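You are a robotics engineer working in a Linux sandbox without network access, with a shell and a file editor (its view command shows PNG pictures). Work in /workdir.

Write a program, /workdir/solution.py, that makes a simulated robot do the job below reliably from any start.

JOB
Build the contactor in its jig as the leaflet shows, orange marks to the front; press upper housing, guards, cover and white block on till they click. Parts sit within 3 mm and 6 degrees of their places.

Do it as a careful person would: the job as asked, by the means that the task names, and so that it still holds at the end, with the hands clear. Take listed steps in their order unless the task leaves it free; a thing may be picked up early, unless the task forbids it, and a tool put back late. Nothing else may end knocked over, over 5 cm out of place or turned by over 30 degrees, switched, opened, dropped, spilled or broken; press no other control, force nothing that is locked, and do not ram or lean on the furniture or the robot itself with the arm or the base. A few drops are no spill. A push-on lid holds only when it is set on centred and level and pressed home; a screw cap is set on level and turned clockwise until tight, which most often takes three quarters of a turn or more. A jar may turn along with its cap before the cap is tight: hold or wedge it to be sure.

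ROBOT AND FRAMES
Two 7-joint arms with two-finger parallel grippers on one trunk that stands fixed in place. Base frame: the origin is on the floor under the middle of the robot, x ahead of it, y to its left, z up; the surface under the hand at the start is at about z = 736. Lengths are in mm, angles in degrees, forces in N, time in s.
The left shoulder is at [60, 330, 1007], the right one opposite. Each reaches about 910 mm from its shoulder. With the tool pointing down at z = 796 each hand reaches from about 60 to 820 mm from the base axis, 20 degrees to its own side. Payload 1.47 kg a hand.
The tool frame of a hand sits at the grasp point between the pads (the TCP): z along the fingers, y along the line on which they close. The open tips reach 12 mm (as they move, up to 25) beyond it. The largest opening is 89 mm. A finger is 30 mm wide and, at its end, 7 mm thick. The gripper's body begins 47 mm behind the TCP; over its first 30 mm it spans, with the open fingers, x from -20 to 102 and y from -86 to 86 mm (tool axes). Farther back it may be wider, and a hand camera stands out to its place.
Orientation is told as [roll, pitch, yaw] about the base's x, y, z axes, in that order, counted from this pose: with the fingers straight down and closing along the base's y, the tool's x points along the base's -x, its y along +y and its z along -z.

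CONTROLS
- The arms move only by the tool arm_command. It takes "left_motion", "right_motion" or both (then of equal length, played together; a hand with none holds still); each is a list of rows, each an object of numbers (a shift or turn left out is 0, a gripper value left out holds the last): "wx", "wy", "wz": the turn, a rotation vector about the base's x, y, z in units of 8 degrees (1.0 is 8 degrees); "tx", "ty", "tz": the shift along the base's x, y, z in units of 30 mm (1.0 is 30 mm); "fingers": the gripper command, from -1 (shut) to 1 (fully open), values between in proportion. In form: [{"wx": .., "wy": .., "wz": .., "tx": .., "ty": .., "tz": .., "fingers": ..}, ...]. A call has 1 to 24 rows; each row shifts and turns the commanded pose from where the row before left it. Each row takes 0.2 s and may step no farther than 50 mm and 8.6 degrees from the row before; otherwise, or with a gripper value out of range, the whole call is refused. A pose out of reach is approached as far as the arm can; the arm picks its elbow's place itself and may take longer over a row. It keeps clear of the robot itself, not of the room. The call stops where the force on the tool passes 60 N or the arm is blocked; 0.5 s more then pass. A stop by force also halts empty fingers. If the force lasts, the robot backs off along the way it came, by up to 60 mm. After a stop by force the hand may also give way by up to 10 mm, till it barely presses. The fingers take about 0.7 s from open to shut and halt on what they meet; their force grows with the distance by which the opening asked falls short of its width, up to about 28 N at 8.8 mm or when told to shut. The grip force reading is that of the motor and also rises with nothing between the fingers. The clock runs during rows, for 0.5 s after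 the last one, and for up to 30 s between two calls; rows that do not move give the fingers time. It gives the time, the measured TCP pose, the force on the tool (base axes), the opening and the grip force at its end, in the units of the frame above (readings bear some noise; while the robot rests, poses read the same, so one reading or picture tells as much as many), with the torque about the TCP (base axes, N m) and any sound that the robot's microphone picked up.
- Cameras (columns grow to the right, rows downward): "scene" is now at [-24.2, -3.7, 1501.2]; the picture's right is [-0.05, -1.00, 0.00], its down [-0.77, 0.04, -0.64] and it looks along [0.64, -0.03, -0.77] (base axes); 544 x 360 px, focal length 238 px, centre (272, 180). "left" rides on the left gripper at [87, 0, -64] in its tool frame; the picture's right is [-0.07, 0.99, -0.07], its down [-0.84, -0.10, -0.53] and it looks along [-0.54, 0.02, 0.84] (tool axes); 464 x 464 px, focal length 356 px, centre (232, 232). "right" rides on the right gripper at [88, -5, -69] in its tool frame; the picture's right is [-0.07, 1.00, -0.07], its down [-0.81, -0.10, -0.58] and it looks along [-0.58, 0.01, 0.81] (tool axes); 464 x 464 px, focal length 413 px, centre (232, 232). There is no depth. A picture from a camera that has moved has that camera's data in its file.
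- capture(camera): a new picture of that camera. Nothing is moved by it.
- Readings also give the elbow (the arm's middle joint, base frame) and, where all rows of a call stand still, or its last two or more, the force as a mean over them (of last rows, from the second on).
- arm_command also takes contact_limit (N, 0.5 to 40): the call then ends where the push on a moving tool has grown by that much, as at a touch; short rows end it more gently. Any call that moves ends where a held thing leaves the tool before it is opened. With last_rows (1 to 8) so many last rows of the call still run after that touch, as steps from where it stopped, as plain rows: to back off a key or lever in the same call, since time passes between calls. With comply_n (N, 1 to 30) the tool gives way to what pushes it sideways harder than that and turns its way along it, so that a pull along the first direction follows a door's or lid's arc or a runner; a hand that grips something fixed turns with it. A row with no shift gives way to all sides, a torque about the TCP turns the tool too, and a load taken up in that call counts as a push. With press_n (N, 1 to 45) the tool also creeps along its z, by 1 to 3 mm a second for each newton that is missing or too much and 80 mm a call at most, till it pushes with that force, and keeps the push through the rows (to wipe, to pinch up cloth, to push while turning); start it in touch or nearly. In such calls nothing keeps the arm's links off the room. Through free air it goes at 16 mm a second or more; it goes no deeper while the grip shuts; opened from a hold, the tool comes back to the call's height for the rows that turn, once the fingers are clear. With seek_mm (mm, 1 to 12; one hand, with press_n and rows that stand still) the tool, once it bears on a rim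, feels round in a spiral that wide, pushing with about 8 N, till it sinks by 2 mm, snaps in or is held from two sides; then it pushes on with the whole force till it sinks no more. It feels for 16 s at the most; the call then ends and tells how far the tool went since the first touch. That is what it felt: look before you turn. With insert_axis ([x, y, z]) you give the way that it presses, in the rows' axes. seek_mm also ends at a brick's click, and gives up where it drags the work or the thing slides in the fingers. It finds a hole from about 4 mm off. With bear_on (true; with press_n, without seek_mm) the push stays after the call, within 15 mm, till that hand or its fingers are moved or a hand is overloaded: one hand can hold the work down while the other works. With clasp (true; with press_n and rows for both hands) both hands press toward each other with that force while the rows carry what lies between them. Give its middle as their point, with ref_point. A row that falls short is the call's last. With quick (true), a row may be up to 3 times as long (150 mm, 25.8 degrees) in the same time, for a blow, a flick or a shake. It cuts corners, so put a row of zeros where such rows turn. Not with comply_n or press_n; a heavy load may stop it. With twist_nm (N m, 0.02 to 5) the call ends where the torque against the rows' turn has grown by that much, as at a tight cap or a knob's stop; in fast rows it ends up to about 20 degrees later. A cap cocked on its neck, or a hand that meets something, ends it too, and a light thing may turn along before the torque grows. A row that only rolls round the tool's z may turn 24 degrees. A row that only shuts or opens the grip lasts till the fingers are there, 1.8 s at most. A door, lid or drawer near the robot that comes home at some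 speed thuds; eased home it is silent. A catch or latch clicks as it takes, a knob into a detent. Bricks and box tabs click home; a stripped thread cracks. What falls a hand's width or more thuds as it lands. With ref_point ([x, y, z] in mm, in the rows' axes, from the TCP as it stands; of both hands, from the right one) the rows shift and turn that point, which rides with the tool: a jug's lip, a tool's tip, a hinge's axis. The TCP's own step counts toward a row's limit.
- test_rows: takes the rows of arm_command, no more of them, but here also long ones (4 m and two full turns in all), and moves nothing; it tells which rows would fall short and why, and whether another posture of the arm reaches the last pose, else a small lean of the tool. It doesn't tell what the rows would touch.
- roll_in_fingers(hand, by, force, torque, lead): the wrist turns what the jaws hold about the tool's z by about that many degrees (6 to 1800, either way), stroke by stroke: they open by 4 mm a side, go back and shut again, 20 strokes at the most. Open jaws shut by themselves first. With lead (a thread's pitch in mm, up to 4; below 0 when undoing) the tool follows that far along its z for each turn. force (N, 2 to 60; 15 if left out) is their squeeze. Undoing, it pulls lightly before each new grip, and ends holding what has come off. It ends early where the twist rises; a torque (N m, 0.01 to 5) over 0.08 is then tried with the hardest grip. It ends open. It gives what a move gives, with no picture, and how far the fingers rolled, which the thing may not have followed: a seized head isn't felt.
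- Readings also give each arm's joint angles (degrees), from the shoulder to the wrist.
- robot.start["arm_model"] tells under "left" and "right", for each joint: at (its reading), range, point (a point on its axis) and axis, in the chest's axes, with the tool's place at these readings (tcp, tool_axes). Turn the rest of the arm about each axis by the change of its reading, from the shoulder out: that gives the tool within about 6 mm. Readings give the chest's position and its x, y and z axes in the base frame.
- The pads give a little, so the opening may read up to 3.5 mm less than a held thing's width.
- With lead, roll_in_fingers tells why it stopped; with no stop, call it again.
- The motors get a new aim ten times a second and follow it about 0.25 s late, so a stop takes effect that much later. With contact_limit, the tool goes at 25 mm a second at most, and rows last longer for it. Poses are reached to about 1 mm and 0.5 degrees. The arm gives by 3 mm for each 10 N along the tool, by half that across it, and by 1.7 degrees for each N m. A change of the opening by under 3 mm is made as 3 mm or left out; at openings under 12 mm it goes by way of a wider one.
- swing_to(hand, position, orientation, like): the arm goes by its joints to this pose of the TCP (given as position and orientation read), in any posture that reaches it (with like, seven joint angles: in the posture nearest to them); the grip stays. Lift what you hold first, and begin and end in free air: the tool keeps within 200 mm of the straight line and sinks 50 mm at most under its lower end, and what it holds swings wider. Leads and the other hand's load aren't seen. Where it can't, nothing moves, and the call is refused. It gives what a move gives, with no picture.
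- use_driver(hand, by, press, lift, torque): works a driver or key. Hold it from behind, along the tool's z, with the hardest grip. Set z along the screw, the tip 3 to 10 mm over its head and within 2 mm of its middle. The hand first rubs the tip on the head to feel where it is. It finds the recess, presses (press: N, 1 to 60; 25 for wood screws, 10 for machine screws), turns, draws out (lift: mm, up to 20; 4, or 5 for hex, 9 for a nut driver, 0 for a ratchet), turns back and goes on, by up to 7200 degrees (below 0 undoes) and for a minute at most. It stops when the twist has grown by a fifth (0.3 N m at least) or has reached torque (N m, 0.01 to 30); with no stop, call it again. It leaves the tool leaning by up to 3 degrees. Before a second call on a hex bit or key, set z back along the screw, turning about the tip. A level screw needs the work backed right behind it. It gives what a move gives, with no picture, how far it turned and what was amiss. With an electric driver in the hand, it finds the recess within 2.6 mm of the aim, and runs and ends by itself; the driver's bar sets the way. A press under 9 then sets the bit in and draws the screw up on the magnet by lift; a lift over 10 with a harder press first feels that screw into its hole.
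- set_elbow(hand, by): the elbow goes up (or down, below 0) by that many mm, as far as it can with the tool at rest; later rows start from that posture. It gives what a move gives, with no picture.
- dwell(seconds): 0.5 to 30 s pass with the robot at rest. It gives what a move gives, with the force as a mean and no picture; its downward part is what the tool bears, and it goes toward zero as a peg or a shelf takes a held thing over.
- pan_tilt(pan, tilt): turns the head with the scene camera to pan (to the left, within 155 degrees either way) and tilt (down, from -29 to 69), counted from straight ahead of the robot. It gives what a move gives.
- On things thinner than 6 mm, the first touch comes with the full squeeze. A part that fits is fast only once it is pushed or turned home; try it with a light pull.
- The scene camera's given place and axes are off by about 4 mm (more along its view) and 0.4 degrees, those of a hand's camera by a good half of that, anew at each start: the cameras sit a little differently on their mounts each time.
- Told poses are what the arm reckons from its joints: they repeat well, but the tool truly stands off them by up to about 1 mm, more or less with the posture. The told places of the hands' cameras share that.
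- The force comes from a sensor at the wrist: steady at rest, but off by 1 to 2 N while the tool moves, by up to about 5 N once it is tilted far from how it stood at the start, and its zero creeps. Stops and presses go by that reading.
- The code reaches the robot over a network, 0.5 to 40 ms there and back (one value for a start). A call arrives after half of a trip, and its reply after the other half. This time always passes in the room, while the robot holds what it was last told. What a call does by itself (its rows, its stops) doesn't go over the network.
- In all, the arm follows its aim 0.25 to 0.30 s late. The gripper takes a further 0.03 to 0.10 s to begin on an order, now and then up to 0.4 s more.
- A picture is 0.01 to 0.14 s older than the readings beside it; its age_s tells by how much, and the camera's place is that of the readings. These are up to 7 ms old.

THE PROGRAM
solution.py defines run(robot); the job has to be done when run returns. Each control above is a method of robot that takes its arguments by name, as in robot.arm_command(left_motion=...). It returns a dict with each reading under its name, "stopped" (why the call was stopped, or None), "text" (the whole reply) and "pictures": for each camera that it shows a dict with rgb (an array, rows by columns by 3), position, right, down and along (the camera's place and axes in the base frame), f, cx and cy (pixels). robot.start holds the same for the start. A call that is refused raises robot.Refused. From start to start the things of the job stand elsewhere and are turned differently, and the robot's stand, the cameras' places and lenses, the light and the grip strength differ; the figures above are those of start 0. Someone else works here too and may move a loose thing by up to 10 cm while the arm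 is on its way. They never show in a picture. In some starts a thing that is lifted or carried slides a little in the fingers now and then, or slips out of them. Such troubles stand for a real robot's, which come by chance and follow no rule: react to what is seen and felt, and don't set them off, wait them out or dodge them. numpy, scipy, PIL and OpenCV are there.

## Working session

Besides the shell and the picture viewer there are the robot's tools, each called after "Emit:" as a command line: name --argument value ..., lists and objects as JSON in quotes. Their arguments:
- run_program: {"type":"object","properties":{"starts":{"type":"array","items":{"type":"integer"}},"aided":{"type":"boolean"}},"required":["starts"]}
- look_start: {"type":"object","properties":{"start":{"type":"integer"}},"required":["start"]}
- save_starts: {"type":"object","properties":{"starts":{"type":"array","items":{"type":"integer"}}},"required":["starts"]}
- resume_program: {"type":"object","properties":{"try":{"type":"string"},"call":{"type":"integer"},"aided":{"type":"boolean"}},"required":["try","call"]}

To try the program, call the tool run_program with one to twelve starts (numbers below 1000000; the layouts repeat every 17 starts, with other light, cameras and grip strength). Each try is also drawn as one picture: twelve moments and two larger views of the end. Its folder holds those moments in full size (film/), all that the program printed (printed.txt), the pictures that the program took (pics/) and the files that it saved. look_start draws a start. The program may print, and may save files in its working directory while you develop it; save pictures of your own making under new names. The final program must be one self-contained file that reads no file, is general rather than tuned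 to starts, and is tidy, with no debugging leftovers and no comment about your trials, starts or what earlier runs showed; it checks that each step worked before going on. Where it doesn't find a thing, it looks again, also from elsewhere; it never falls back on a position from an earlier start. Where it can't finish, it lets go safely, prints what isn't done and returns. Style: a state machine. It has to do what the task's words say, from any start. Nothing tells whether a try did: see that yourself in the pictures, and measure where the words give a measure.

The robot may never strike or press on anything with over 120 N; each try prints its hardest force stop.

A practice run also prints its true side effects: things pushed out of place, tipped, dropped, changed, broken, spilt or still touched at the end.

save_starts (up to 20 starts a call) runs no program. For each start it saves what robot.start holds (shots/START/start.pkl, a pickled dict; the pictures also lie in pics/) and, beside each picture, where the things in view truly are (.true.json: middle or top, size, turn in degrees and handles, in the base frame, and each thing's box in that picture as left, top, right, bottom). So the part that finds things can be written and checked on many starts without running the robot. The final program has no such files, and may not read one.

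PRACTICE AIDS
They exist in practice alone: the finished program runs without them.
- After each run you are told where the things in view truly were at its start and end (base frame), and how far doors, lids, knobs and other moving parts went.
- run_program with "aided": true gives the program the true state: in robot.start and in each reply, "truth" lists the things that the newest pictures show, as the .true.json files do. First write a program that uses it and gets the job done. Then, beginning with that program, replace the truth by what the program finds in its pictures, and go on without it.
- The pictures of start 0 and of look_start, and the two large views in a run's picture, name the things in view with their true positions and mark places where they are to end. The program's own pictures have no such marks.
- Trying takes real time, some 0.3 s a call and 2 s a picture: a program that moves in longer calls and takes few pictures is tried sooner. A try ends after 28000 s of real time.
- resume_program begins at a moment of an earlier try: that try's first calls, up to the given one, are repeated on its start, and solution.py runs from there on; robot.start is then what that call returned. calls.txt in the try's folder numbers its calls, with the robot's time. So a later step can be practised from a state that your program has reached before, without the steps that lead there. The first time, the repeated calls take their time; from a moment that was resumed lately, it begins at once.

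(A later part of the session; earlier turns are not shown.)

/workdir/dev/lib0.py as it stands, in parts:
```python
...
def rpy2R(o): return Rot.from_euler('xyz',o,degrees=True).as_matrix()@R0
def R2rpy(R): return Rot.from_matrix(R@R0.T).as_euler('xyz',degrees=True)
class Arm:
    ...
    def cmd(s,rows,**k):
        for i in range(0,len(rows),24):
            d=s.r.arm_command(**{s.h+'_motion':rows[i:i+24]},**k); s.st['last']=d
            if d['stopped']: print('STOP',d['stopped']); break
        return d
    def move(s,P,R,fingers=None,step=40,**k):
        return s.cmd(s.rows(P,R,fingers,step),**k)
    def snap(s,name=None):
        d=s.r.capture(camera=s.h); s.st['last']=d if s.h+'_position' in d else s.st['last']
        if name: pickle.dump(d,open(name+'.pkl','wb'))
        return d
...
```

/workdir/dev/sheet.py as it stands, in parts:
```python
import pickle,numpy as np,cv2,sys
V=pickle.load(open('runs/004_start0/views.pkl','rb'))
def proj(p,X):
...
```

```bash
cd /workdir && python3 - <<'E'
import json,numpy as np,glob,os
for s in (3,20,37,7,24,41):
    t=json.load(open(f'shots/{s}/pics/000_scene.true.json'))
    print(s,' | '.join('%s %d %d %d'%(th['name'].split()[-1][:4],th['centre'][0],th['centre'][1],th['yaw']) for th in t['things']), t['things'][0]['size'])
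for s in sorted(map(int,os.listdir('shots'))):
    t=json.load(open(f'shots/{s}/pics/000_scene.true.json'))
    r=[(round(np.hypot(th['centre'][0]-60,abs(th['centre'][1])-330)),th['name']) for th in t['things'] if 'tray' not in th['name'] and 'leaf' not in th['name']]
    print(s,max(r),min(r)[0],t['things'][0]['size'][0],t['things'][0]['foot_top_z'][0],[ (th['name'],th['tilt']) for th in t['things'] if th['tilt']],end=' ;; ')
E
```

```text
3 hous 599 -321 -65 | core 698 -345 168 | coil 695 -270 -19 | spri 715 -238 93 | spri 716 -171 -143 | arma 571 -227 -159 | brid 750 129 55 | brid 746 188 -98 | brid 704 212 24 | hous 629 128 -79 | guar 682 308 56 | guar 641 260 -66 | cove 575 234 -57 | bloc 693 152 -108 | tray 659 206 110 | tray 650 -274 96 [93.0, 56.0, 24.0]
20 hous 599 -321 -65 | core 698 -345 168 | coil 695 -270 -19 | arma 571 -227 -159 | brid 750 129 55 | brid 746 188 -98 | brid 704 212 24 | hous 629 128 -79 | guar 682 308 56 | guar 641 260 -66 | cove 575 234 -57 | bloc 693 152 -108 | tray 659 206 110 [93.0, 56.0, 24.0]
37 hous 599 -321 -65 | core 698 -345 168 | coil 695 -270 -19 | arma 571 -227 -159 | hous 629 128 -79 | guar 682 308 56 | guar 641 260 -66 | cove 575 234 -57 | bloc 693 152 -108 [93.0, 56.0, 24.0]
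7 hous 728 -138 110 | core 619 -193 159 | coil 666 -224 -36 | spri 691 -254 -3 | arma 769 -228 136 | brid 444 298 68 | brid 474 231 17 | brid 498 190 -35 | hous 587 299 -69 | guar 537 156 92 | guar 564 162 -90 | cove 652 187 -13 | bloc 521 272 131 | tray 562 235 -64 [92.0, 56.0, 24.0]
24 hous 728 -138 110 | core 619 -193 159 | coil 666 -224 -36 | spri 691 -254 -3 | spri 700 -281 -105 | arma 769 -228 136 | brid 444 298 68 | brid 474 231 17 | brid 498 190 -35 | hous 587 299 -69 | guar 537 156 92 | guar 564 162 -90 | cove 652 187 -13 | bloc 521 272 131 | tray 562 235 -64 | tray 708 -212 -58 [92.0, 56.0, 24.0]
41 hous 728 -138 110 | core 619 -193 159 | coil 666 -224 -36 | spri 691 -254 -3 | spri 700 -281 -105 | arma 769 -228 136 | brid 444 298 68 | brid 474 231 17 | brid 498 190 -35 | hous 587 299 -69 | guar 537 156 92 | guar 564 162 -90 | cove 652 187 -13 | bloc 521 272 131 | tray 562 235 -64 [92.0, 56.0, 24.0]
0 (642, 'arc cover') 474 94.0 739.0 [] ;; 1 (691, 'upper housing') 442 96.0 740.0 [] ;; 2 (658, 'arc cover') 444 93.0 744.0 [] ;; 3 (719, 'contact bridge') 521 93.0 745.0 [] ;; 4 (676, 'arc cover') 493 94.0 738.0 [] ;; 5 (632, 'arc cover') 479 90.0 747.0 [] ;; 6 (587, 'terminal guard') 345 95.0 751.0 [] ;; 7 (716, 'armature') 385 92.0 744.0 [] ;; 8 (622, 'contact bridge') 400 93.0 743.0 [] ;; 9 (613, 'armature') 345 92.0 737.0 [] ;; 10 (675, 'upper housing') 487 94.0 739.0 [] ;; 11 (644, 'laminated core') 433 89.0 750.0 [] ;; 12 (624, 'laminated core') 458 93.0 753.0 [] ;; 13 (640, 'contactor coil') 453 91.0 746.0 [] ;; 14 (610, 'upper housing') 445 91.0 736.0 [] ;; 15 (639, 'upper housing') 427 92.0 751.0 [] ;; 16 (592, 'upper housing') 363 96.0 746.0 [] ;; 17 (642, 'arc cover') 474 94.0 739.0 [] ;; 18 (691, 'upper housing') 442 96.0 740.0 [] ;; 19 (658, 'arc cover')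 444 93.0 744.0 [] ;; 20 (719, 'contact bridge') 521 93.0 745.0 [] ;; 21 (676, 'arc cover') 493 94.0 738.0 [] ;; 22 (632, 'arc cover') 479 90.0 747.0 [] ;; 23 (587, 'terminal guard') 345 95.0 751.0 [] ;; 24 (716, 'armature') 385 92.0 744.0 [] ;; 25 (622, 'contact bridge') 400 93.0 743.0 [] ;; 26 (613, 'armature') 345 92.0 737.0 [] ;; 27 (674, 'upper housing') 487 94.0 739.0 [] ;; 28 (644, 'laminated core') 433 89.0 750.0 [] ;; 29 (652, 'return spring') 458 93.0 753.0 [] ;; 30 (640, 'contactor coil') 453 91.0 746.0 [] ;; 31 (610, 'upper housing') 445 91.0 736.0 [] ;; 32 (639, 'upper housing') 427 92.0 751.0 [] ;; 33 (592, 'upper housing') 360 96.0 746.0 [] ;; 34 (642, 'arc cover') 474 94.0 739.0 [] ;; 37 (658, 'auxiliary block') 521 93.0 745.0 [] ;; 41 (716, 'armature') 385 92.0 744.0 [] ;; 
```

```bash
cd /workdir && cat > dev/ex3.py <<'E'
def run(robot):
    st={'last':robot.start}
    A=Arm(robot,'right',st); L=Arm(robot,'left',st)
    out=[]
    def show(tag,d,h='left'): print(tag,d['time_s'],d[h+'_position'],d[h+'_orientation'],d[h+'_force'],d[h+'_grip_width'],d[h+'_grasp_force'],d['stopped'])
    L.move([450,120,950],rpy2R([0,0,90]))
    R=Rot.from_euler('z',90,degrees=True).as_matrix()@rpy2R([0,-54,0])
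    c=np.array([450,120,975.])-270*(R@A.cR[:,2]); P=c-R@A.cp
    d=robot.swing_to(hand='right',position=P.tolist(),orientation=R2rpy(R).tolist()); st['last']=d; print(d['text'])
    for yaw,fs in ((90,(1,0.3,-0.3,-0.7,-1)),(0,(1,-0.7))):
        for f in fs:
            L.move([450,120,950],rpy2R([0,0,yaw]))
            d=L.cmd([{'fingers':f},{}]); show('f%g'%f,d)
            out.append((dict(d),A.snap()['pictures']['right'],L.snap()['pictures']['left']))
    pickle.dump(out,open('grip.pkl','wb'))
    A.move(P+[0,-200,50],R)
    for f in (1,0.6,0.3,0,-0.3,-0.7,-1):
        L.move([450,100,770],rpy2R([0,0,90]),fingers=f)
        d=L.cmd([{},{}]); show('pre',d)
        d=L.cmd([{'tz':-1.5/30}]*24,contact_limit=3); show('touch',d)
        if f==1: print(d['text'])
        d=L.cmd([{},{}]); show('rest',d)
    L.move([450,100,800],rpy2R([0,0,90]))
    for k in range(3): show('still',L.cmd([{}]))
    for dx in (0.2,0.2,0.2,0.5,0.5,-0.5,-0.5,1,1,-1,3,-3,10,-10):
        show('dx%g'%dx,L.cmd([{'tx':dx/30}])); show('  ',L.cmd([{}]))
    d=robot.test_rows(left_motion=[{'tx':10,'ty':-3},{'tx':3},{'wz':30}]); print(d)
    d=robot.dwell(seconds=0.5); print(d.keys())
E
cat dev/lib0.py dev/ex3.py > solution.py
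```

```text
(no output)
```

Emit:
run_program --starts '[0]'

```text
start 0: the program ran to its end; ended at 94 s after 93 calls; force stops 0; side effects: none; picture: runs/006_start0/film.png
truly, at the start (base frame, mm): lower housing middle [660.0, 318.0, 752.0], turned 77.0 degrees; laminated core middle [559.0, 378.0, 754.0], turned 132.0 degrees; contactor coil middle [574.0, 312.0, 753.0], turned -26.0 degrees; return spring middle [531.0, 275.0, 763.0], turned -123.0 degrees; return spring middle [545.0, 233.0, 763.0], turned -85.0 degrees; armature middle [675.0, 203.0, 758.0], turned -68.0 degrees; contact bridge middle [523.0, -205.0, 746.0], turned 86.0 degrees; contact bridge middle [541.0, -247.0, 746.0], turned 39.0 degrees; contact bridge middle [559.0, -300.0, 746.0], turned -117.0 degrees; upper housing middle [667.0, -189.0, 766.0], turned 109.0 degrees; terminal guard middle [604.0, -370.0, 750.0], turned 153.0 degrees; terminal guard middle [644.0, -321.0, 750.0], turned -2.0 degrees; arc cover middle [700.0, -285.0, 758.0], turned 161.0 degrees; auxiliary block middle [572.0, -223.0, 751.0], turned 123.0 degrees; top parts tray middle [631.0, -259.0, 740.0], turned -63.0 degrees; magnet parts tray middle [615.0, 286.0, 743.0], turned -101.0 degrees
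truly, at the end (base frame, mm): lower housing middle [660.0, 318.0, 752.0], turned 77.0 degrees; laminated core middle [559.0, 378.0, 754.0], turned 132.0 degrees; contactor coil middle [574.0, 312.0, 753.0], turned -26.0 degrees; return spring middle [531.0, 275.0, 763.0], turned -123.0 degrees; return spring middle [545.0, 233.0, 763.0], turned -85.0 degrees; armature middle [675.0, 203.0, 758.0], turned -68.0 degrees; upper housing middle [667.0, -189.0, 766.0], turned 109.0 degrees; terminal guard middle [604.0, -370.0, 750.0], turned 153.0 degrees; terminal guard middle [644.0, -321.0, 750.0], turned -2.0 degrees; arc cover middle [700.0, -285.0, 758.0], turned 161.0 degrees; auxiliary block middle [572.0, -223.0, 751.0], turned 123.0 degrees; magnet parts tray middle [615.0, 286.0, 743.0], turned -101.0 degrees; top parts tray middle [631.0, -259.0, 740.0], turned -63.0 degrees
 800.1] [0.1, 0.2, 89.7] [0.1, 0.1, 0.0] 0.0 22.7 None
   78.1 [451.4, 100.5, 800.2] [0.1, 0.2, 89.7] [0.1, -0.1, -0.1] 0.0 22.7 None
dx0.5 78.8 [451.4, 100.5, 800.2] [0.1, 0.2, 89.7] [0.1, 0.0, 0.0] 0.0 22.2 None
   79.6 [451.4, 100.5, 800.2] [0.1, 0.2, 89.7] [0.1, 0.1, 0.0] 0.0 23.2 None
dx-0.5 80.3 [451.4, 100.5, 800.2] [0.1, 0.2, 89.7] [0.0, 0.0, 0.0] 0.0 22.7 None
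   81.1 [451.4, 100.5, 800.2] [0.1, 0.2, 89.7] [0.0, 0.0, 0.1] 0.0 22.5 None
dx-0.5 81.8 [450.5, 100.5, 800.0] [0.1, 0.2, 89.7] [-0.3, -0.1, 0.0] 0.0 22.4 None
   82.6 [450.3, 100.5, 800.0] [0.1, 0.3, 89.7] [0.0, 0.1, 0.1] 0.0 22.7 None
dx1 83.3 [451.2, 100.4, 800.1] [0.1, 0.2, 89.7] [0.0, 0.1, 0.1] 0.0 22.3 None
   84.1 [451.2, 100.4, 800.2] [0.1, 0.2, 89.7] [0.1, 0.0, 0.1] 0.0 22.7 None
dx1 84.8 [452.6, 100.2, 800.0] [0.1, 0.3, 89.7] [0.2, 0.0, 0.1] 0.0 22.6 None
   85.6 [452.6, 100.3, 800.0] [0.1, 0.2, 89.7] [0.2, -0.1, -0.1] 0.0 22.8 None
dx-1 86.3 [451.7, 100.5, 800.1] [0.1, 0.2, 89.7] [0.1, -0.1, -0.1] 0.0 23.0 None
   87.1 [451.7, 100.5, 800.1] [0.1, 0.2, 89.7] [0.2, 0.0, -0.1] 0.0 22.6 None
dx3 87.8 [454.7, 99.9, 800.2] [0.1, 0.3, 89.7] [0.2, -0.1, -0.2] 0.0 22.9 None
   88.6 [454.7, 100.0, 800.1] [0.1, 0.2, 89.7] [0.0, 0.0, -0.2] 0.0 22.6 None
dx-3 89.3 [451.9, 100.5, 800.1] [0.1, 0.2, 89.7] [0.2, 0.0, 0.0] 0.0 22.5 None
   90.1 [451.9, 100.4, 800.0] [0.1, 0.2, 89.7] [0.2, 0.0, 0.0] 0.0 22.8 None
dx10 90.8 [462.0, 99.9, 799.6] [0.1, 0.2, 89.7] [0.2, 0.0, 0.0] 0.0 23.5 None
   91.6 [461.7, 100.1, 799.9] [0.1, 0.3, 89.7] [0.2, 0.0, 0.1] 0.0 22.7 None
dx-10 92.4 [451.7, 100.6, 799.8] [0.0, 0.2, 89.7] [0.2, 0.1, 0.0] 0.0 22.2 None
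   93.1 [451.7, 100.4, 799.9] [0.1, 0.2, 89.7] [0.2, 0.0, -0.1] 0.0 23.3 None
{'stopped': None, 'text': 'left hand would fall short: row 1, 2, 3 (row 1: the arm is stretched; short by 39.0 mm and 0.0 degrees; no clear posture reaches the last pose from here)', 'left hand would fall short': 'row 1, 2, 3 (row 1: the arm is stretched; short by 39.0 mm and 0.0 degrees; no clear posture reaches the last pose from here)', 'pictures': {}}
dict_keys(['stopped', 'text', 'time_s', 'left_position', 'left_orientation', 'left_force', 'left_mean force', 'left_ft_torque', 'left_grip_width', 'left_grasp_force', 'left_joint angles', 'left_elbow', 'right_position', 'right_orientation', 'right_force', 'right_mean force', 'right_ft_torque', 'right_grip_width', 'right_grasp_force', 'right_joint angles', 'right_elbow', 'chest position', 'chest axes', 'head pan, tilt', 'pictures'])
```

```bash
cd /workdir; grep -E "^(f-?[0-9]|pre|touch|rest|still|dx|  |stopp|sound)" runs/006_start0/printed.txt | cut -c1-200 | head -44; python3 - <<'E'
import pickle,numpy as np,cv2
G=pickle.load(open('runs/006_start0/grip.pkl','rb'))
a=[g[1]['rgb'][::-1,::-1,::-1] for g in G]+[G[3][2]['rgb'][::-1,::-1,::-1]]
a=[(255*(x/255.)**0.6).astype(np.uint8) for x in a]
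cv2.imwrite('view/g.png',np.vstack([np.hstack(a[:4]),np.hstack(a[4:])]))
E
```

```text
f1 9.6 [450.2, 119.8, 949.4] [0.3, 0.2, 90.2] [0.1, 0.0, 0.1] 88.7 0.0 None
f0.3 11.8 [450.1, 119.8, 950.3] [-0.2, 0.2, 90.2] [0.3, 0.1, 0.0] 58.0 0.1 None
f-0.3 14.0 [450.0, 119.6, 950.3] [0.3, -0.3, 89.6] [0.3, -0.1, -0.2] 30.8 0.1 None
f-0.7 15.9 [450.3, 120.6, 949.4] [-0.2, 0.2, 90.2] [0.2, -0.2, 0.1] 12.8 0.1 None
f-1 17.9 [450.1, 119.5, 950.5] [-0.2, -0.3, 90.1] [0.0, -0.1, -0.1] 0.0 22.8 None
f1 22.7 [449.8, 120.1, 950.5] [0.3, 0.2, -0.1] [0.0, -0.2, -0.1] 88.7 0.0 None
f-0.7 25.1 [449.7, 119.5, 950.1] [-0.2, 0.2, -0.1] [-0.1, -0.3, 0.0] 13.6 0.0 None
pre 31.1 [449.8, 100.7, 770.0] [0.1, -0.3, 90.2] [0.0, -0.2, 0.0] 88.7 0.0 None
touch 35.1 [450.5, 100.0, 748.0] [0.1, -0.2, 90.2] [0.1, 0.2, 1.0] 88.7 0.9 stopped in row 17 (left hand): the force on the tool changed by as much as was asked; the commanded pose now lies on the row
stopped in row 17 (left hand): the force on the tool changed by as much as was asked; the commanded pose now lies on the row's line, as far along as the tool got
rest 36.0 [450.5, 100.0, 748.0] [0.1, -0.2, 90.2] [0.3, 0.4, 1.0] 88.7 0.5 None
pre 38.3 [449.1, 101.0, 769.5] [0.1, -0.2, 90.2] [0.2, 0.0, 0.0] 70.7 0.0 None
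touch 41.2 [449.5, 100.1, 753.9] [0.1, -0.2, 90.2] [0.3, 0.0, 0.2] 70.7 0.1 stopped in row 12 (left hand): the force on the tool changed by as much as was asked; the commanded pose now lies on the row
rest 42.2 [449.6, 100.1, 753.9] [0.1, -0.2, 90.2] [0.2, 0.0, 0.1] 70.7 0.0 None
pre 44.4 [449.6, 100.6, 770.1] [0.1, 0.3, 89.7] [0.3, 0.0, 0.0] 57.6 0.1 None
touch 47.1 [449.7, 100.7, 757.0] [0.1, 0.2, 89.7] [0.0, 0.1, 0.4] 57.6 0.0 stopped in row 11 (left hand): the force on the tool changed by as much as was asked; the commanded pose now lies on the row'
rest 48.0 [449.8, 100.7, 757.0] [0.1, 0.2, 89.7] [0.0, 0.2, 0.3] 57.6 0.1 None
pre 50.2 [449.7, 100.0, 770.0] [-0.4, 0.2, 90.2] [0.2, 0.1, 0.0] 44.9 0.0 None
touch 52.6 [450.2, 100.0, 759.3] [-0.3, 0.2, 90.2] [0.2, 0.2, 0.4] 44.9 0.3 stopped in row 9 (left hand): the force on the tool changed by as much as was asked; the commanded pose now lies on the row'
rest 53.6 [450.2, 100.0, 759.3] [-0.4, 0.2, 90.2] [0.1, 0.3, 0.2] 44.9 0.1 None
pre 55.8 [449.7, 100.3, 769.1] [0.1, -0.3, 90.2] [0.1, -0.1, 0.0] 30.8 0.1 None
touch 58.0 [450.2, 99.4, 760.3] [0.1, -0.3, 90.2] [0.1, -0.1, 0.0] 30.8 0.0 stopped in row 8 (left hand): the force on the tool changed by as much as was asked; the commanded pose now lies on the row'
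rest 59.0 [450.3, 99.4, 760.3] [0.1, -0.3, 90.2] [0.0, -0.1, 0.1] 30.8 0.1 None
pre 60.7 [449.6, 100.4, 769.5] [0.1, 0.2, 89.7] [0.1, 0.0, 0.0] 13.6 0.0 None
touch 62.9 [449.7, 100.3, 760.8] [0.1, 0.2, 89.7] [-0.1, -0.1, 0.5] 13.6 0.0 stopped in row 8 (left hand): the force on the tool changed by as much as was asked; the commanded pose now lies on the row
rest 63.8 [449.7, 100.3, 760.8] [0.1, 0.2, 89.7] [0.0, -0.1, 0.3] 13.6 0.1 None
pre 65.5 [449.8, 99.9, 769.6] [0.0, -0.2, 90.2] [0.2, 0.1, -0.1] 0.0 23.1 None
touch 67.8 [449.9, 99.7, 759.6] [0.0, -0.2, 90.2] [0.2, -0.1, 0.4] 0.0 22.4 stopped in row 9 (left hand): the force on the tool changed by as much as was asked; the commanded pose now lies on the row'
rest 68.8 [449.9, 99.8, 759.6] [0.0, -0.2, 90.2] [0.2, -0.1, 0.4] 0.0 22.7 None
still 70.6 [450.1, 100.5, 800.0] [0.1, 0.2, 89.7] [0.1, 0.0, 0.1] 0.0 22.6 None
still 71.3 [450.1, 100.5, 800.0] [0.1, 0.2, 89.7] [0.2, 0.1, 0.0] 0.0 22.7 None
still 72.1 [450.1, 100.5, 800.0] [0.1, 0.2, 89.7] [0.2, 0.0, 0.1] 0.0 22.9 None
dx0.2 72.8 [450.1, 100.5, 800.0] [0.1, 0.2, 89.7] [0.1, 0.0, 0.1] 0.0 22.3 None
   73.6 [450.1, 100.5, 800.0] [0.1, 0.2, 89.7] [0.2, -0.1, 0.0] 0.0 22.8 None
dx0.2 74.3 [450.1, 100.5, 800.0] [0.1, 0.2, 89.7] [0.1, 0.0, 0.1] 0.0 22.9 None
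   75.1 [450.1, 100.5, 800.0] [0.1, 0.2, 89.7] [0.1, 0.1, 0.0] 0.0 23.2 None
dx0.2 75.8 [450.1, 100.5, 800.0] [0.1, 0.2, 89.7] [0.1, -0.1, -0.1] 0.0 22.4 None
   76.6 [450.1, 100.5, 800.0] [0.1, 0.2, 89.7] [0.1, 0.0, 0.0] 0.0 22.9 None
dx0.5 77.3 [451.4, 100.5, 800.1] [0.1, 0.2, 89.7] [0.1, 0.1, 0.0] 0.0 22.7 None
   78.1 [451.4, 100.5, 800.2] [0.1, 0.2, 89.7] [0.1, -0.1, -0.1] 0.0 22.7 None
dx0.5 78.8 [451.4, 100.5, 800.2] [0.1, 0.2, 89.7] [0.1, 0.0, 0.0] 0.0 22.2 None
   79.6 [451.4, 100.5, 800.2] [0.1, 0.2, 89.7] [0.1, 0.1, 0.0] 0.0 23.2 None
dx-0.5 80.3 [451.4, 100.5, 800.2] [0.1, 0.2, 89.7] [0.0, 0.0, 0.0] 0.0 22.7 None
   81.1 [451.4, 100.5, 800.2] [0.1, 0.2, 89.7] [0.0, 0.0, 0.1] 0.0 22.5 None
```

View /workdir/view/g.png

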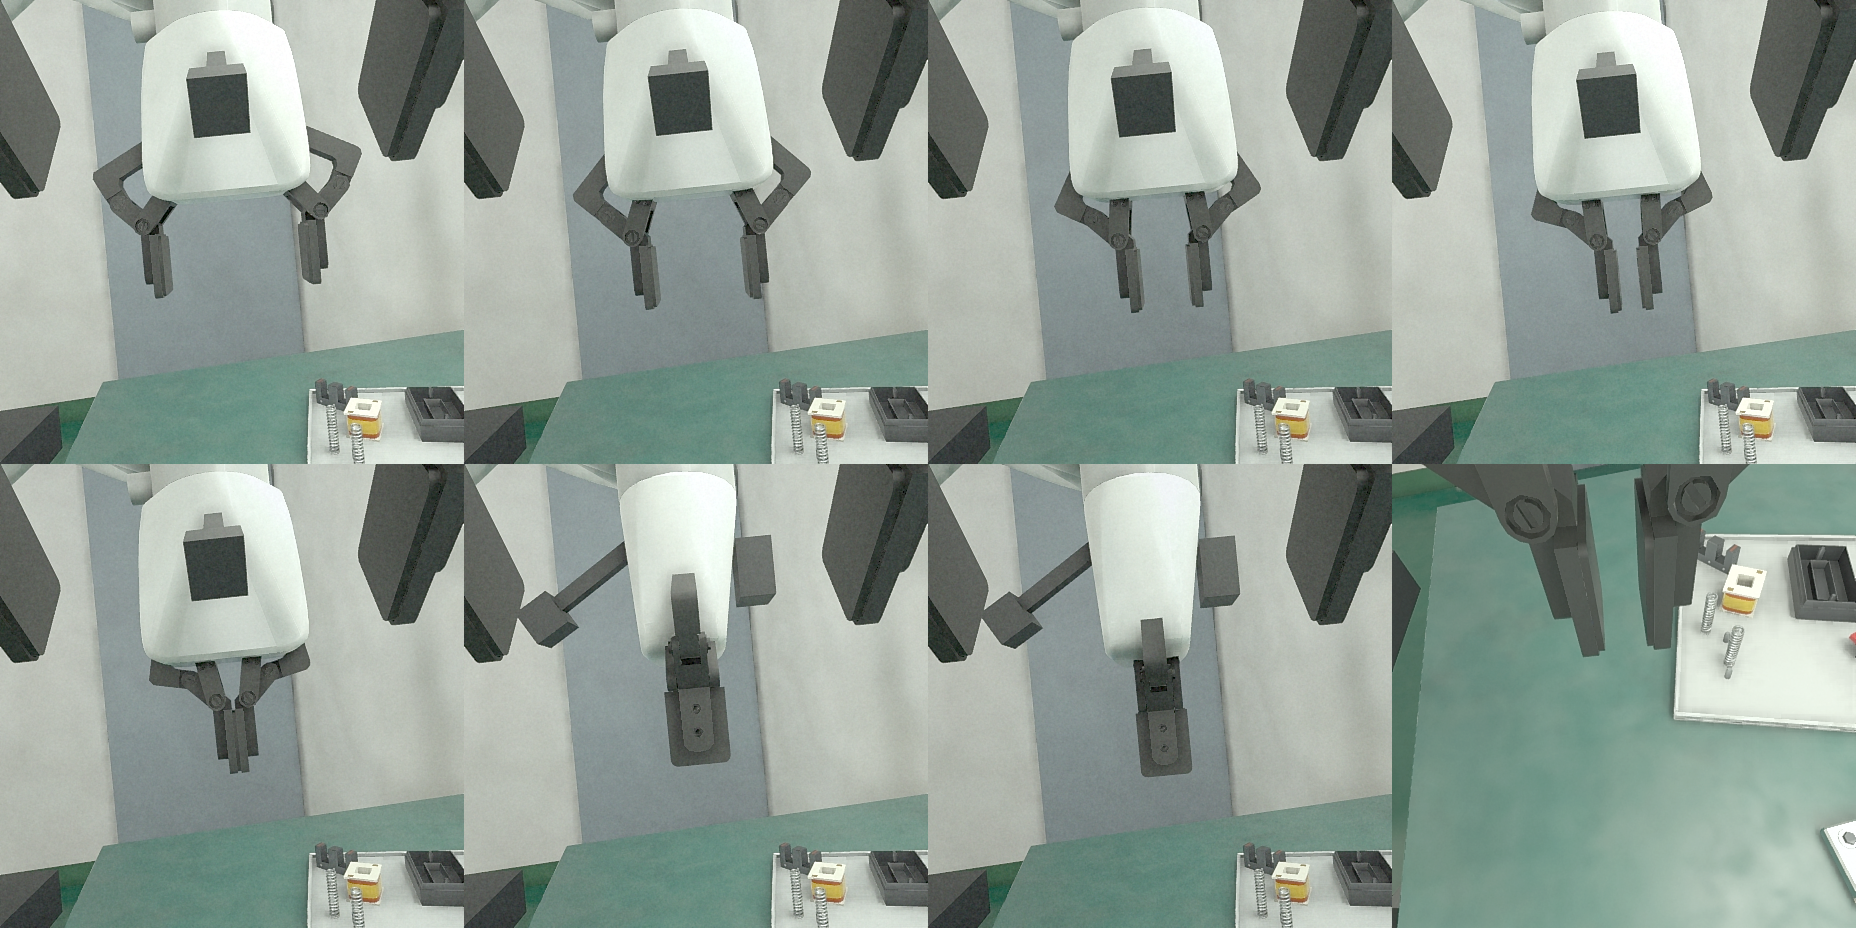

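```bash
mkdir -p /workdir/src && cd /workdir && cat > src/a_geometry.py <<'E'
import cv2
import numpy as np
from scipy.spatial.transform import Rotation

X, Y, Z = np.eye(3)


# ---------------------------------------------------------------- poses

def turn(vector):
    """Rotation matrix of a rotation vector in degrees."""
    return Rotation.from_rotvec(vector, degrees=True).as_matrix()


def turn_of(matrix):
    """Rotation vector, in degrees, of a rotation matrix."""
    return Rotation.from_matrix(matrix).as_rotvec(degrees=True)


def pose(position=(0, 0, 0), rotation=None):
    result = np.eye(4)
    result[:3, 3] = position
    if rotation is not None:
        result[:3, :3] = rotation
    return result


def upright(x, y, z, yaw):
    return pose((x, y, z), turn(Z * yaw))


def inverse(p):
    return pose(-p[:3, :3].T @ p[:3, 3], p[:3, :3].T)


def apply(p, points):
    return np.asarray(points) @ p[:3, :3].T + p[:3, 3]


def raised(p, height):
    return pose(Z * height) @ p


def yaw_of(p):
    return np.degrees(np.arctan2(p[1, 0], p[0, 0]))


def tilt_of(p):
    return np.degrees(np.arccos(np.clip(p[2, 2], -1, 1)))


def wrap(angle, period=360):
    return (angle + period / 2) % period - period / 2


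def length(vector):
    return np.linalg.norm(vector, axis=-1)


def unit(vector):
    return vector / np.maximum(length(vector), 1e-9)[..., None]


# ---------------------------------------------------------------- solid models

def outline(size, z, at=(0, 0)):
    """A level rectangle (size is a pair) or circle (size is a diameter), anticlockwise."""
    if np.ndim(size):
        points = np.array([(-1, -1), (1, -1), (1, 1), (-1, 1)]) * size / 2
    else:
        angles = np.arange(16) * np.pi / 8
        points = np.column_stack([np.cos(angles), np.sin(angles)]) * size / 2
    return np.column_stack([points + at, np.full(len(points), z)])


def block(colour, size, low, high, at=(0, 0), top=None):
    """A box or cylinder, tapered if its top has another size."""
    return [(colour, outline(size, low, at), outline(size if top is None else top, high, at))]


def walls(colour, outer, inner, low, high, top=None):
    """A hollow box or tube, as mitred walls."""
    rims = [(outline(size, z), outline(inner, z))
            for size, z in ((outer, low), (outer if top is None else top, high))]
    return [(colour, *(np.array([out[i - 1], out[i], ins[i], ins[i - 1]]) for out, ins in rims))
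            for i in range(len(rims[0][0]))]


def blocks(colour, size, low, high, xs, ys=(0,), top=None):
    return [piece for x in xs for y in ys for piece in block(colour, size, low, high, (x, y), top)]


class Shape:
    """Convex pieces that rays can be cast at, with sample points along their edges."""

    def __init__(self, pieces, spacing=1.5):
        normals, anchors, colours, first, ends = [], [], [], [], []
        for colour, low, high in pieces:
            low_next, high_next = np.roll(low, -1, 0), np.roll(high, -1, 0)
            first.append(len(normals))
            normals += [-Z, Z, *unit(np.cross(low_next - low, high - low))]
            anchors += [low[0], high[0], *low]
            colours += [colour] * (len(low) + 2)
            ends += [*zip(low, low_next), *zip(high, high_next), *zip(low, high)]
        self.normals, self.colours, self.first = np.array(normals), np.array(colours), np.array(first)
        self.offsets = (self.normals * anchors).sum(1)
        self.piece = np.searchsorted(self.first, np.arange(len(normals)), 'right') - 1
        self.ends = np.array(ends)
        spans = self.ends[:, 1] - self.ends[:, 0]
        counts = (length(spans) / spacing + 0.6).astype(int)
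        edge = np.repeat(np.arange(len(spans)), counts)
        share = np.concatenate([(np.arange(n) + 0.5) / max(n, 1) for n in counts])
        points = self.ends[edge, 0] + spans[edge] * share[:, None]
        keep = np.unique(points.round(2), axis=0, return_index=True)[1]
        self.edge, self.share = edge[keep], share[keep]
        self.points, self.tangents = points[keep], unit(spans[edge[keep]])
        self.low, self.high = self.ends.min((0, 1)), self.ends.max((0, 1))
        self.middle = (self.low + self.high) / 2
        self.radius = length(self.high - self.low) / 2

    def cast(self, eye, targets, faces=True):
        """Distance from the eye to the first hit toward each target, and the face that is hit."""
        slope = unit(targets - eye).astype(np.float32) @ self.normals.T.astype(np.float32)
        slope[slope == 0] = 1e-9
        reach = (self.offsets - self.normals @ eye).astype(np.float32) / slope
        entering = np.where(slope < 0, reach, np.float32(-np.inf))
        enter = np.maximum.reduceat(entering, self.first, 1)
        leave = np.minimum.reduceat(np.where(slope > 0, reach, np.float32(np.inf)), self.first, 1)
        enter[(enter > leave) | (enter < 0)] = 1e6
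        if not faces:
            return enter.min(1)
        entering[self.piece != enter.argmin(1)[:, None]] = -np.inf
        return enter.min(1), entering.argmax(1)

    def visible_edges(self, eye):
        """Indices of the edge samples that show from the eye, and how plainly each does."""
        side = unit(np.cross(self.tangents, self.points - eye)) * 0.06
        depth_a, face_a = self.cast(eye, self.points + side)
        depth_b, face_b = self.cast(eye, self.points - side)
        in_front = abs(np.minimum(depth_a, depth_b) - length(self.points - eye)) < 0.7
        bend = 1 - (self.normals[face_a] * self.normals[face_b]).sum(1)
        weight = np.where(bend > 0.2, 0.5 * np.minimum(bend, 1), 0.3 * (abs(depth_a - depth_b) > 3))
        weight[(self.colours[face_a] != self.colours[face_b]) | (np.maximum(depth_a, depth_b) > 1e5)] = 1
        shown = np.flatnonzero(in_front & (weight > 0))
        return shown, weight[shown]
E
cat > dev/models.py <<'E'
import sys; sys.path.insert(0,'/workdir/src')
from a_geometry import *
PM=(-1,1)
def pm(v): return (-v,v)
def lower(L=96,W=58,h=19,H=25,lx=91,ly=53,hc=23,tx=88,ty=50,ix=86,iy=48,fl=3,px=61,py=19,qx=58,qy=16,ph=11,post=36.5,pd=6,pt=20,mw=40,m0=8,m1=15):
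    return (block('black',(L,W),0,fl)+walls('black',(L,W),(ix,iy),fl,h)+walls('black',(lx,ly),(ix,iy),h,hc)+walls('black',(lx,ly),(ix,iy),hc,H,(tx,ty))
      +walls('black',(px,py),(qx,qy),fl,ph)+blocks('black',pd,fl,pt,pm(post))+blocks('black',pd,pt,pt+3,pm(post),top=3)+block('orange',(mw,0.1),m0,m1,(0,-W/2)))
def jig(L=150,W=104,t=10,ox=108,oy=70,ix=98,iy=60,h=6,bx=65,by=42,mw=40,md=8,my=-43,wd=12,bd=8,bh=4):
    return (block('plate',(L,W),-t,-1)+block('plate',(L,W),-1,0,top=(L-2,W-2))+walls('cream',(ox,oy),(ix,iy),0,h)+block('orange',(mw,md),0,0.05,(0,my))+blocks('black',bd,0,bh,pm(bx),pm(by)))
def upper(L=96,W=58,h=49,sx=71,sy=11,rl=74,rw=5,ry=23,H=54,px=23,py=13,pw=7,pl=12,ux=35,uy=13,us=5,uh=52,mw=40,m0=3,m1=8,lw=50,l0=15,l1=33):
    return (walls('grey',(L,W),(sx,sy),h-2,h)+walls('grey',(L,W),(L-4,W-4),0,h-2)+block('black',(L-5,W-5),h-2.2,h-2)+blocks('black',(rl,rw),h,H-1.2,(0,),pm(ry))+blocks('black',(rl,rw),H-1.2,H,(0,),pm(ry),top=(rl-2.4,rw-2.4))
      +blocks('brass',(pw,pl),h,h+.05,(-px,0,px),pm(py))+blocks('grey',(us,us),h,uh,pm(ux),pm(uy))+block('orange',(mw,0.1),m0,m1,(0,-W/2))+block('white',(lw,0.1),l0,l1,(0,-W/2)))
def core(L=56,W=14,H=30,b=8,ow=8,cw=14,sw=2.4,sl=12):
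    x=L/2-ow/2
    return (block('steel',(L,W),0,b)+blocks('steel',(ow,W),b,H-1,pm(x))+blocks('steel',(ow,W),H-1,H,pm(x),top=(ow-2,W-2))+block('steel',(cw,W),b,H-1)+block('steel',(cw,W),H-1,H,top=(cw-2,W-2))+blocks('copper',(sw,sl),H,H+.05,pm(x)))
def coil(L=36,W=42,H=28,t=1.5,hx=16,hy=16,wx=32,wy=37,y0=6,y1=22,px=12,py=17,pw=6,pl=5):
    return (walls('white',(L,W),(hx,hy),0,t)+walls('white',(L,W),(hx,hy),H-t,H)+walls('white',(hx+2,hy+2),(hx,hy),t,H-t)+walls('copper',(wx,wy),(hx+2,hy+2),t,y0)+walls('yellow',(wx,wy),(hx+2,hy+2),y0,y1)+walls('copper',(wx,wy),(hx+2,hy+2),y1,H-t)
      +block('brass',(pw,pl),H,H+.05,(px,py))+block('brass',(pw,pl),H,H+.05,(-px,-py)))
def armature(L=86,W=16,p0=15,p1=19,cl=70,cw=9,n=32,H=38.5,hc=36,nw=9,pitch=23,sl=56,sw=14,leg=7,c=2):
    ew=cl/2-pitch-nw/2; ex=cl/2-ew/2; mw=pitch-nw
    return (block('red',(L,W),p0,p1)+block('red',(cl,cw),p1,n)+blocks('red',(ew,cw),n,hc,pm(ex))+blocks('red',(ew,cw),hc,H,pm(ex),top=(ew-2*c,cw-2*c))+blocks('red',(mw,cw),n,hc,pm(pitch/2))+blocks('red',(mw,cw),hc,H,pm(pitch/2),top=(mw-2*c,cw-2*c))
      +block('steel',(sl,sw),leg,p0)+blocks('steel',(8,sw),0,leg,pm(sl/2-4))+block('steel',(13,sw),0,leg))
def bridge(L=8,W=27,H=13.5,f=4,fl=7.5):
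    return block('copper',(L,W),f,H-.5)+block('copper',(L,W),H-.5,H,top=(L-1,W-1))+blocks('steel',(L,fl),0,f,(0,),pm(W/2-fl/2))
def guard(L=78,W=9,H=23,d=5,px=23):
    return block('blue',(L,W),0,H)+blocks('black',d,H,H+.05,(-px,0,px))
def cover(L=80,W=36,h=34,H=38,ox=28,oy=24,ix=25,iy=21):
    return block('black',(L,W),0,h)+walls('black',(ox,oy),(ix,iy),h,H)
def aux(L=40,W=30,b=4,H=24,gx=11,gy=8,sx=13,sy=8.5,d=5):
    return block('white',(24,20),0,b)+block('white',(L,W),b,H-1)+block('white',(L,W),H-1,H,top=(L-2,W-2))+block('green',(gx,gy),H,H+.05)+blocks('steel',d,H,H+.05,pm(sx),pm(sy))
def spring(D=11,d=8,H=48):
    return walls('wire',D,d,0,H)
M={'lower housing':lower,'jig':jig,'upper housing':upper,'laminated core':core,'contactor coil':coil,'armature':armature,'contact bridge':bridge,'terminal guard':guard,'arc cover':cover,'auxiliary block':aux,'return spring':spring}
E
cat > dev/fitdims.py <<'E'
import sys,pickle,inspect,json,time; sys.path.insert(0,'/workdir/dev')
from models import *
class View:
    def __init__(s,p):
        s.rgb=p['rgb']; s.f=p['f']; s.c=np.array([p['cx'],p['cy']])-0.5
        Rm=np.array([p['right'],p['down'],p['along']]).T
        s.pose=pose(p['position'],Rotation.from_matrix(Rm).as_matrix())
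        s.smooth=cv2.GaussianBlur(s.rgb.astype(np.float32),(0,0),0.7)
    def pix(s,q): return q[:,:2]/q[:,2:]*s.f+s.c
    def peaks(s,uv,n,R):
        k=np.arange(-R-1,R+1.01,0.5); t=np.column_stack([-n[:,1],n[:,0]])
        prof=0
        for o in (-1.5,0,1.5):
            g=((uv+o*t)[:,None]+k[None,:,None]*n[:,None]).astype(np.float32)
            prof=prof+cv2.remap(s.smooth,g[...,0],g[...,1],cv2.INTER_CUBIC,borderMode=cv2.BORDER_REPLICATE)/3
        g=np.sqrt(((prof[:,2:]-prof[:,:-2])**2).mean(2)); a,b,c=g[:,:-2],g[:,1:-1],g[:,2:]
        pk=(b>a)&(b>=c)
        off=k[2:-2]+0.25*np.where(pk,(a-c)/np.minimum(a-2*b+c,-1e-6),0)
        return off,pk*b**2/(b**2+16)
def d6(v): return pose(v[:3],turn(v[3:]))
def solve(V,names,scale,z0,free,init=None,sig=(5,3,2,1.5,1,.8,.7,.7)):
    # V: (truth, hand, View)
    P={}; 
    for h in('left','right'):
        for i in range(6): P['cam',h,i]=(0,3 if i<3 else .4)
    for n in names:
        t=[v[0] for v in V if v[0]['name']==n][0]
        j=n=='jig'
        for k,val,sg in (('x',t['centre'][0],10 if j else 1),('y',t['centre'][1],10 if j else 1),('z',z0+(6 if j else 0),5 if j else .5),('yaw',t['yaw'],5 if j else 1)): P['pose',n,k]=(val,sg)
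        for k,p in inspect.signature(M[n]).parameters.items(): P['dim',n,k]=(p.default,1.5 if free else 1e-3)
    for i,v in enumerate(V):
        if v[0]['name'] in names:
            for k in range(3): P['jit',i,k]=(0,0.15)
    keys=list(P); x0=np.array([P[k][0] for k in keys],float); sd=np.array([P[k][1] for k in keys]); x=x0.copy(); ix={k:i for i,k in enumerate(keys)}
    if init:
        for k in keys:
            if k in init: x[ix[k]]=init[k]
    def shape(x,n): return Shape(M[n](**{k[2]:x[ix[k]] for k in keys if k[:2]==('dim',n)}))
    def T(x,i):
        t,h,v=V[i]; n=t['name']
        cam=pose([x[ix['jit',i,k]] for k in range(3)])@v.pose@d6(np.array([x[ix['cam',h,k]] for k in range(6)]))
        return inverse(cam)@upright(*[x[ix['pose',n,k]] for k in('x','y','z','yaw')])
    for sg in sig:
        A=np.diag(1/sd**2); b=(x0-x)/sd**2; rep={}; draw={}
        for n in names:
            S=shape(x,n); dk=[k for k in keys if k[:2]==('dim',n)] if free else []
            dS={}
            for k in dk:
                y=x.copy(); y[ix[k]]+=.01; e=shape(y,n).ends
                dS[k]=e[S.edge,0]+(e[S.edge,1]-e[S.edge,0])*S.share[:,None]
            for i,(t,h,v) in enumerate(V):
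                if t['name']!=n: continue
                Ti=T(x,i); idx,w=S.visible_edges(inverse(Ti)[:3,3]/scale)
                uv=v.pix(apply(Ti,S.points[idx]*scale)); ok=((uv>5)&(uv<458)).all(1); idx,w,uv=idx[ok],w[ok],uv[ok]
                if len(idx)<10: continue
                tg=unit(v.pix(apply(Ti,(S.points[idx]+.1*S.tangents[idx])*scale))-uv); nn=np.column_stack([-tg[:,1],tg[:,0]])
                off,st=v.peaks(uv,nn,np.ceil(2.5*sg))
                e=st*np.exp(-.5*(off/sg)**2); tot=e.sum(1); r=(e*off).sum(1)/(tot+1e-9); ww=w*tot/(tot+.3)/4
                cols=[];J=[]
                for k in keys:
                    if k[:2] in(('cam',h),('pose',n),('jit',i)):
                        y=x.copy(); y[ix[k]]+=.01; J.append(((v.pix(apply(T(y,i),S.points[idx]*scale))-uv)*nn).sum(1)/.01); cols.append(ix[k])
                for k in dk: J.append(((v.pix(apply(Ti,dS[k][idx]*scale))-uv)*nn).sum(1)/.01); cols.append(ix[k])
                J=np.array(J).T; A[np.ix_(cols,cols)]+=J.T@(J*ww[:,None]); b[cols]+=J.T@(ww*r)
                rep.setdefault(n,[]).append((w*np.minimum(tot,1)).sum()/w.sum()); draw[i]=(uv,tot,w)
        x=x+np.linalg.solve(A,b)
    return dict(zip(keys,x)),rep,draw
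def tile(v,uv,tot,S=380):
    c=(uv.max(0)+uv.min(0))/2; r=(uv.max(0)-uv.min(0)).max()/2*1.1; k=2*r/S
    im=cv2.warpAffine(v.rgb,np.array([[-k,0,c[0]+r],[0,-k,c[1]+r]]),(S,S),flags=cv2.INTER_CUBIC|cv2.WARP_INVERSE_MAP)
    im=np.ascontiguousarray((255*(im[...,::-1]/255.)**.65).astype(np.uint8))
    for p,t in zip((c+r-uv)/k,tot): cv2.circle(im,(int(p[0]*8),int(p[1]*8)),5,(0,255,0) if t>.3 else (0,0,255),-1,cv2.LINE_AA,3)
    return im
def report(sol,rep,names):
    for h in('left','right'): print(h,[round(float(sol['cam',h,i]),2) for i in range(6)])
    for n in names: print(n,np.round(np.mean(rep[n]),2),' '.join('%s=%.1f'%(k[2],v) for k,v in sol.items() if k[1]==n))
if __name__=='__main__':
    raw=pickle.load(open('runs/004_start0/views.pkl','rb'))
    V=[]
    for t,yaw,pitch,p in raw:
        if t['name']=='jig': t=dict(t,centre=[628,13,745],yaw=-84)
        V.append((t,'left' if t['centre'][1]>100 else 'right',View(p)))
    names=[n for n in M if n!='return spring']
    sol,rep,draw=solve(V,names,0.978,739.4,False,sig=(12,12,8,8,5,5,3,3,2,2))
    sol,rep,draw=solve(V,names,0.978,739.4,True,sol,sig=(3,3,2.5,2,2,1.5,1.5,1,1,.8,.7,.7)); report(sol,rep,names)
    pickle.dump(sol,open('dev/sol.pkl','wb'))
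    T=[]
    for n in names:
        ii=[i for i in draw if V[i][0]['name']==n]
        T+=[tile(V[i][2],*draw[i][:2]) for i in (ii[-5],ii[-3] if n!='jig' else ii[1])]
    cv2.imwrite('view/fit.png',np.vstack([np.hstack(T[i:i+5]) for i in range(0,20,5)]))
E
time python3 dev/fitdims.py
```

```text
left [-0.31, 0.16, 3.44, -0.1, 0.17, 0.04]
right [0.36, -1.57, 0.35, -0.22, -0.18, 0.15]
lower housing 0.71 x=659.3 y=318.2 z=740.1 yaw=77.4 L=95.8 W=57.9 h=16.0 H=22.2 lx=91.1 ly=53.1 hc=20.0 tx=87.2 ty=49.4 ix=87.2 iy=49.4 fl=2.6 px=61.7 py=19.8 qx=59.8 qy=17.8 ph=12.5 post=37.0 pd=6.2 pt=21.0 mw=40.3 m0=7.4 m1=14.0
jig 0.34 x=635.2 y=13.0 z=744.8 yaw=-83.1 L=153.8 W=102.7 t=8.4 ox=108.5 oy=68.9 ix=97.9 iy=61.7 h=5.0 bx=66.0 by=42.1 mw=38.3 md=10.7 my=-42.8 wd=12.0 bd=6.6 bh=2.1
upper housing 0.77 x=666.9 y=-188.5 z=739.4 yaw=108.9 L=95.9 W=57.9 h=48.2 sx=70.8 sy=11.8 rl=73.9 rw=5.0 ry=24.2 H=54.0 px=23.9 py=13.6 pw=7.2 pl=16.3 ux=35.0 uy=13.0 us=5.3 uh=51.1 mw=40.1 m0=0.3 m1=7.9 lw=50.0 l0=16.9 l1=32.7
laminated core 0.83 x=558.6 y=378.1 z=739.7 yaw=132.1 L=56.0 W=14.0 H=29.3 b=9.4 ow=9.0 cw=14.1 sw=2.2 sl=12.5
contactor coil 0.72 x=573.9 y=311.9 z=740.3 yaw=-26.1 L=35.7 W=41.8 H=26.8 t=0.0 hx=17.2 hy=17.1 wx=32.4 wy=37.0 y0=4.4 y1=23.1 px=11.0 py=17.6 pw=6.0 pl=6.5
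armature 0.71 x=674.9 y=202.9 z=739.8 yaw=-67.7 L=85.4 W=15.4 p0=13.4 p1=18.4 cl=69.6 cw=9.7 n=31.0 H=37.8 hc=35.1 nw=9.1 pitch=23.9 sl=55.5 sw=13.5 leg=7.4 c=1.4
contact bridge 0.79 x=522.6 y=-204.6 z=739.4 yaw=86.2 L=7.7 W=26.9 H=13.9 f=4.1 fl=7.7
terminal guard 0.82 x=604.4 y=-370.2 z=739.1 yaw=152.9 L=77.6 W=8.6 H=23.2 d=5.5 px=24.0
arc cover 0.74 x=700.0 y=-284.7 z=739.4 yaw=160.4 L=79.9 W=35.9 h=33.6 H=37.7 ox=29.0 oy=23.1 ix=27.5 iy=21.7
auxiliary block 0.78 x=572.3 y=-223.2 z=740.1 yaw=123.1 L=39.7 W=29.7 b=4.2 H=23.3 gx=12.1 gy=8.1 sx=13.0 sy=8.8 d=4.7
real	0m29.201s
user	0m49.193s
sys	0m2.232s
```

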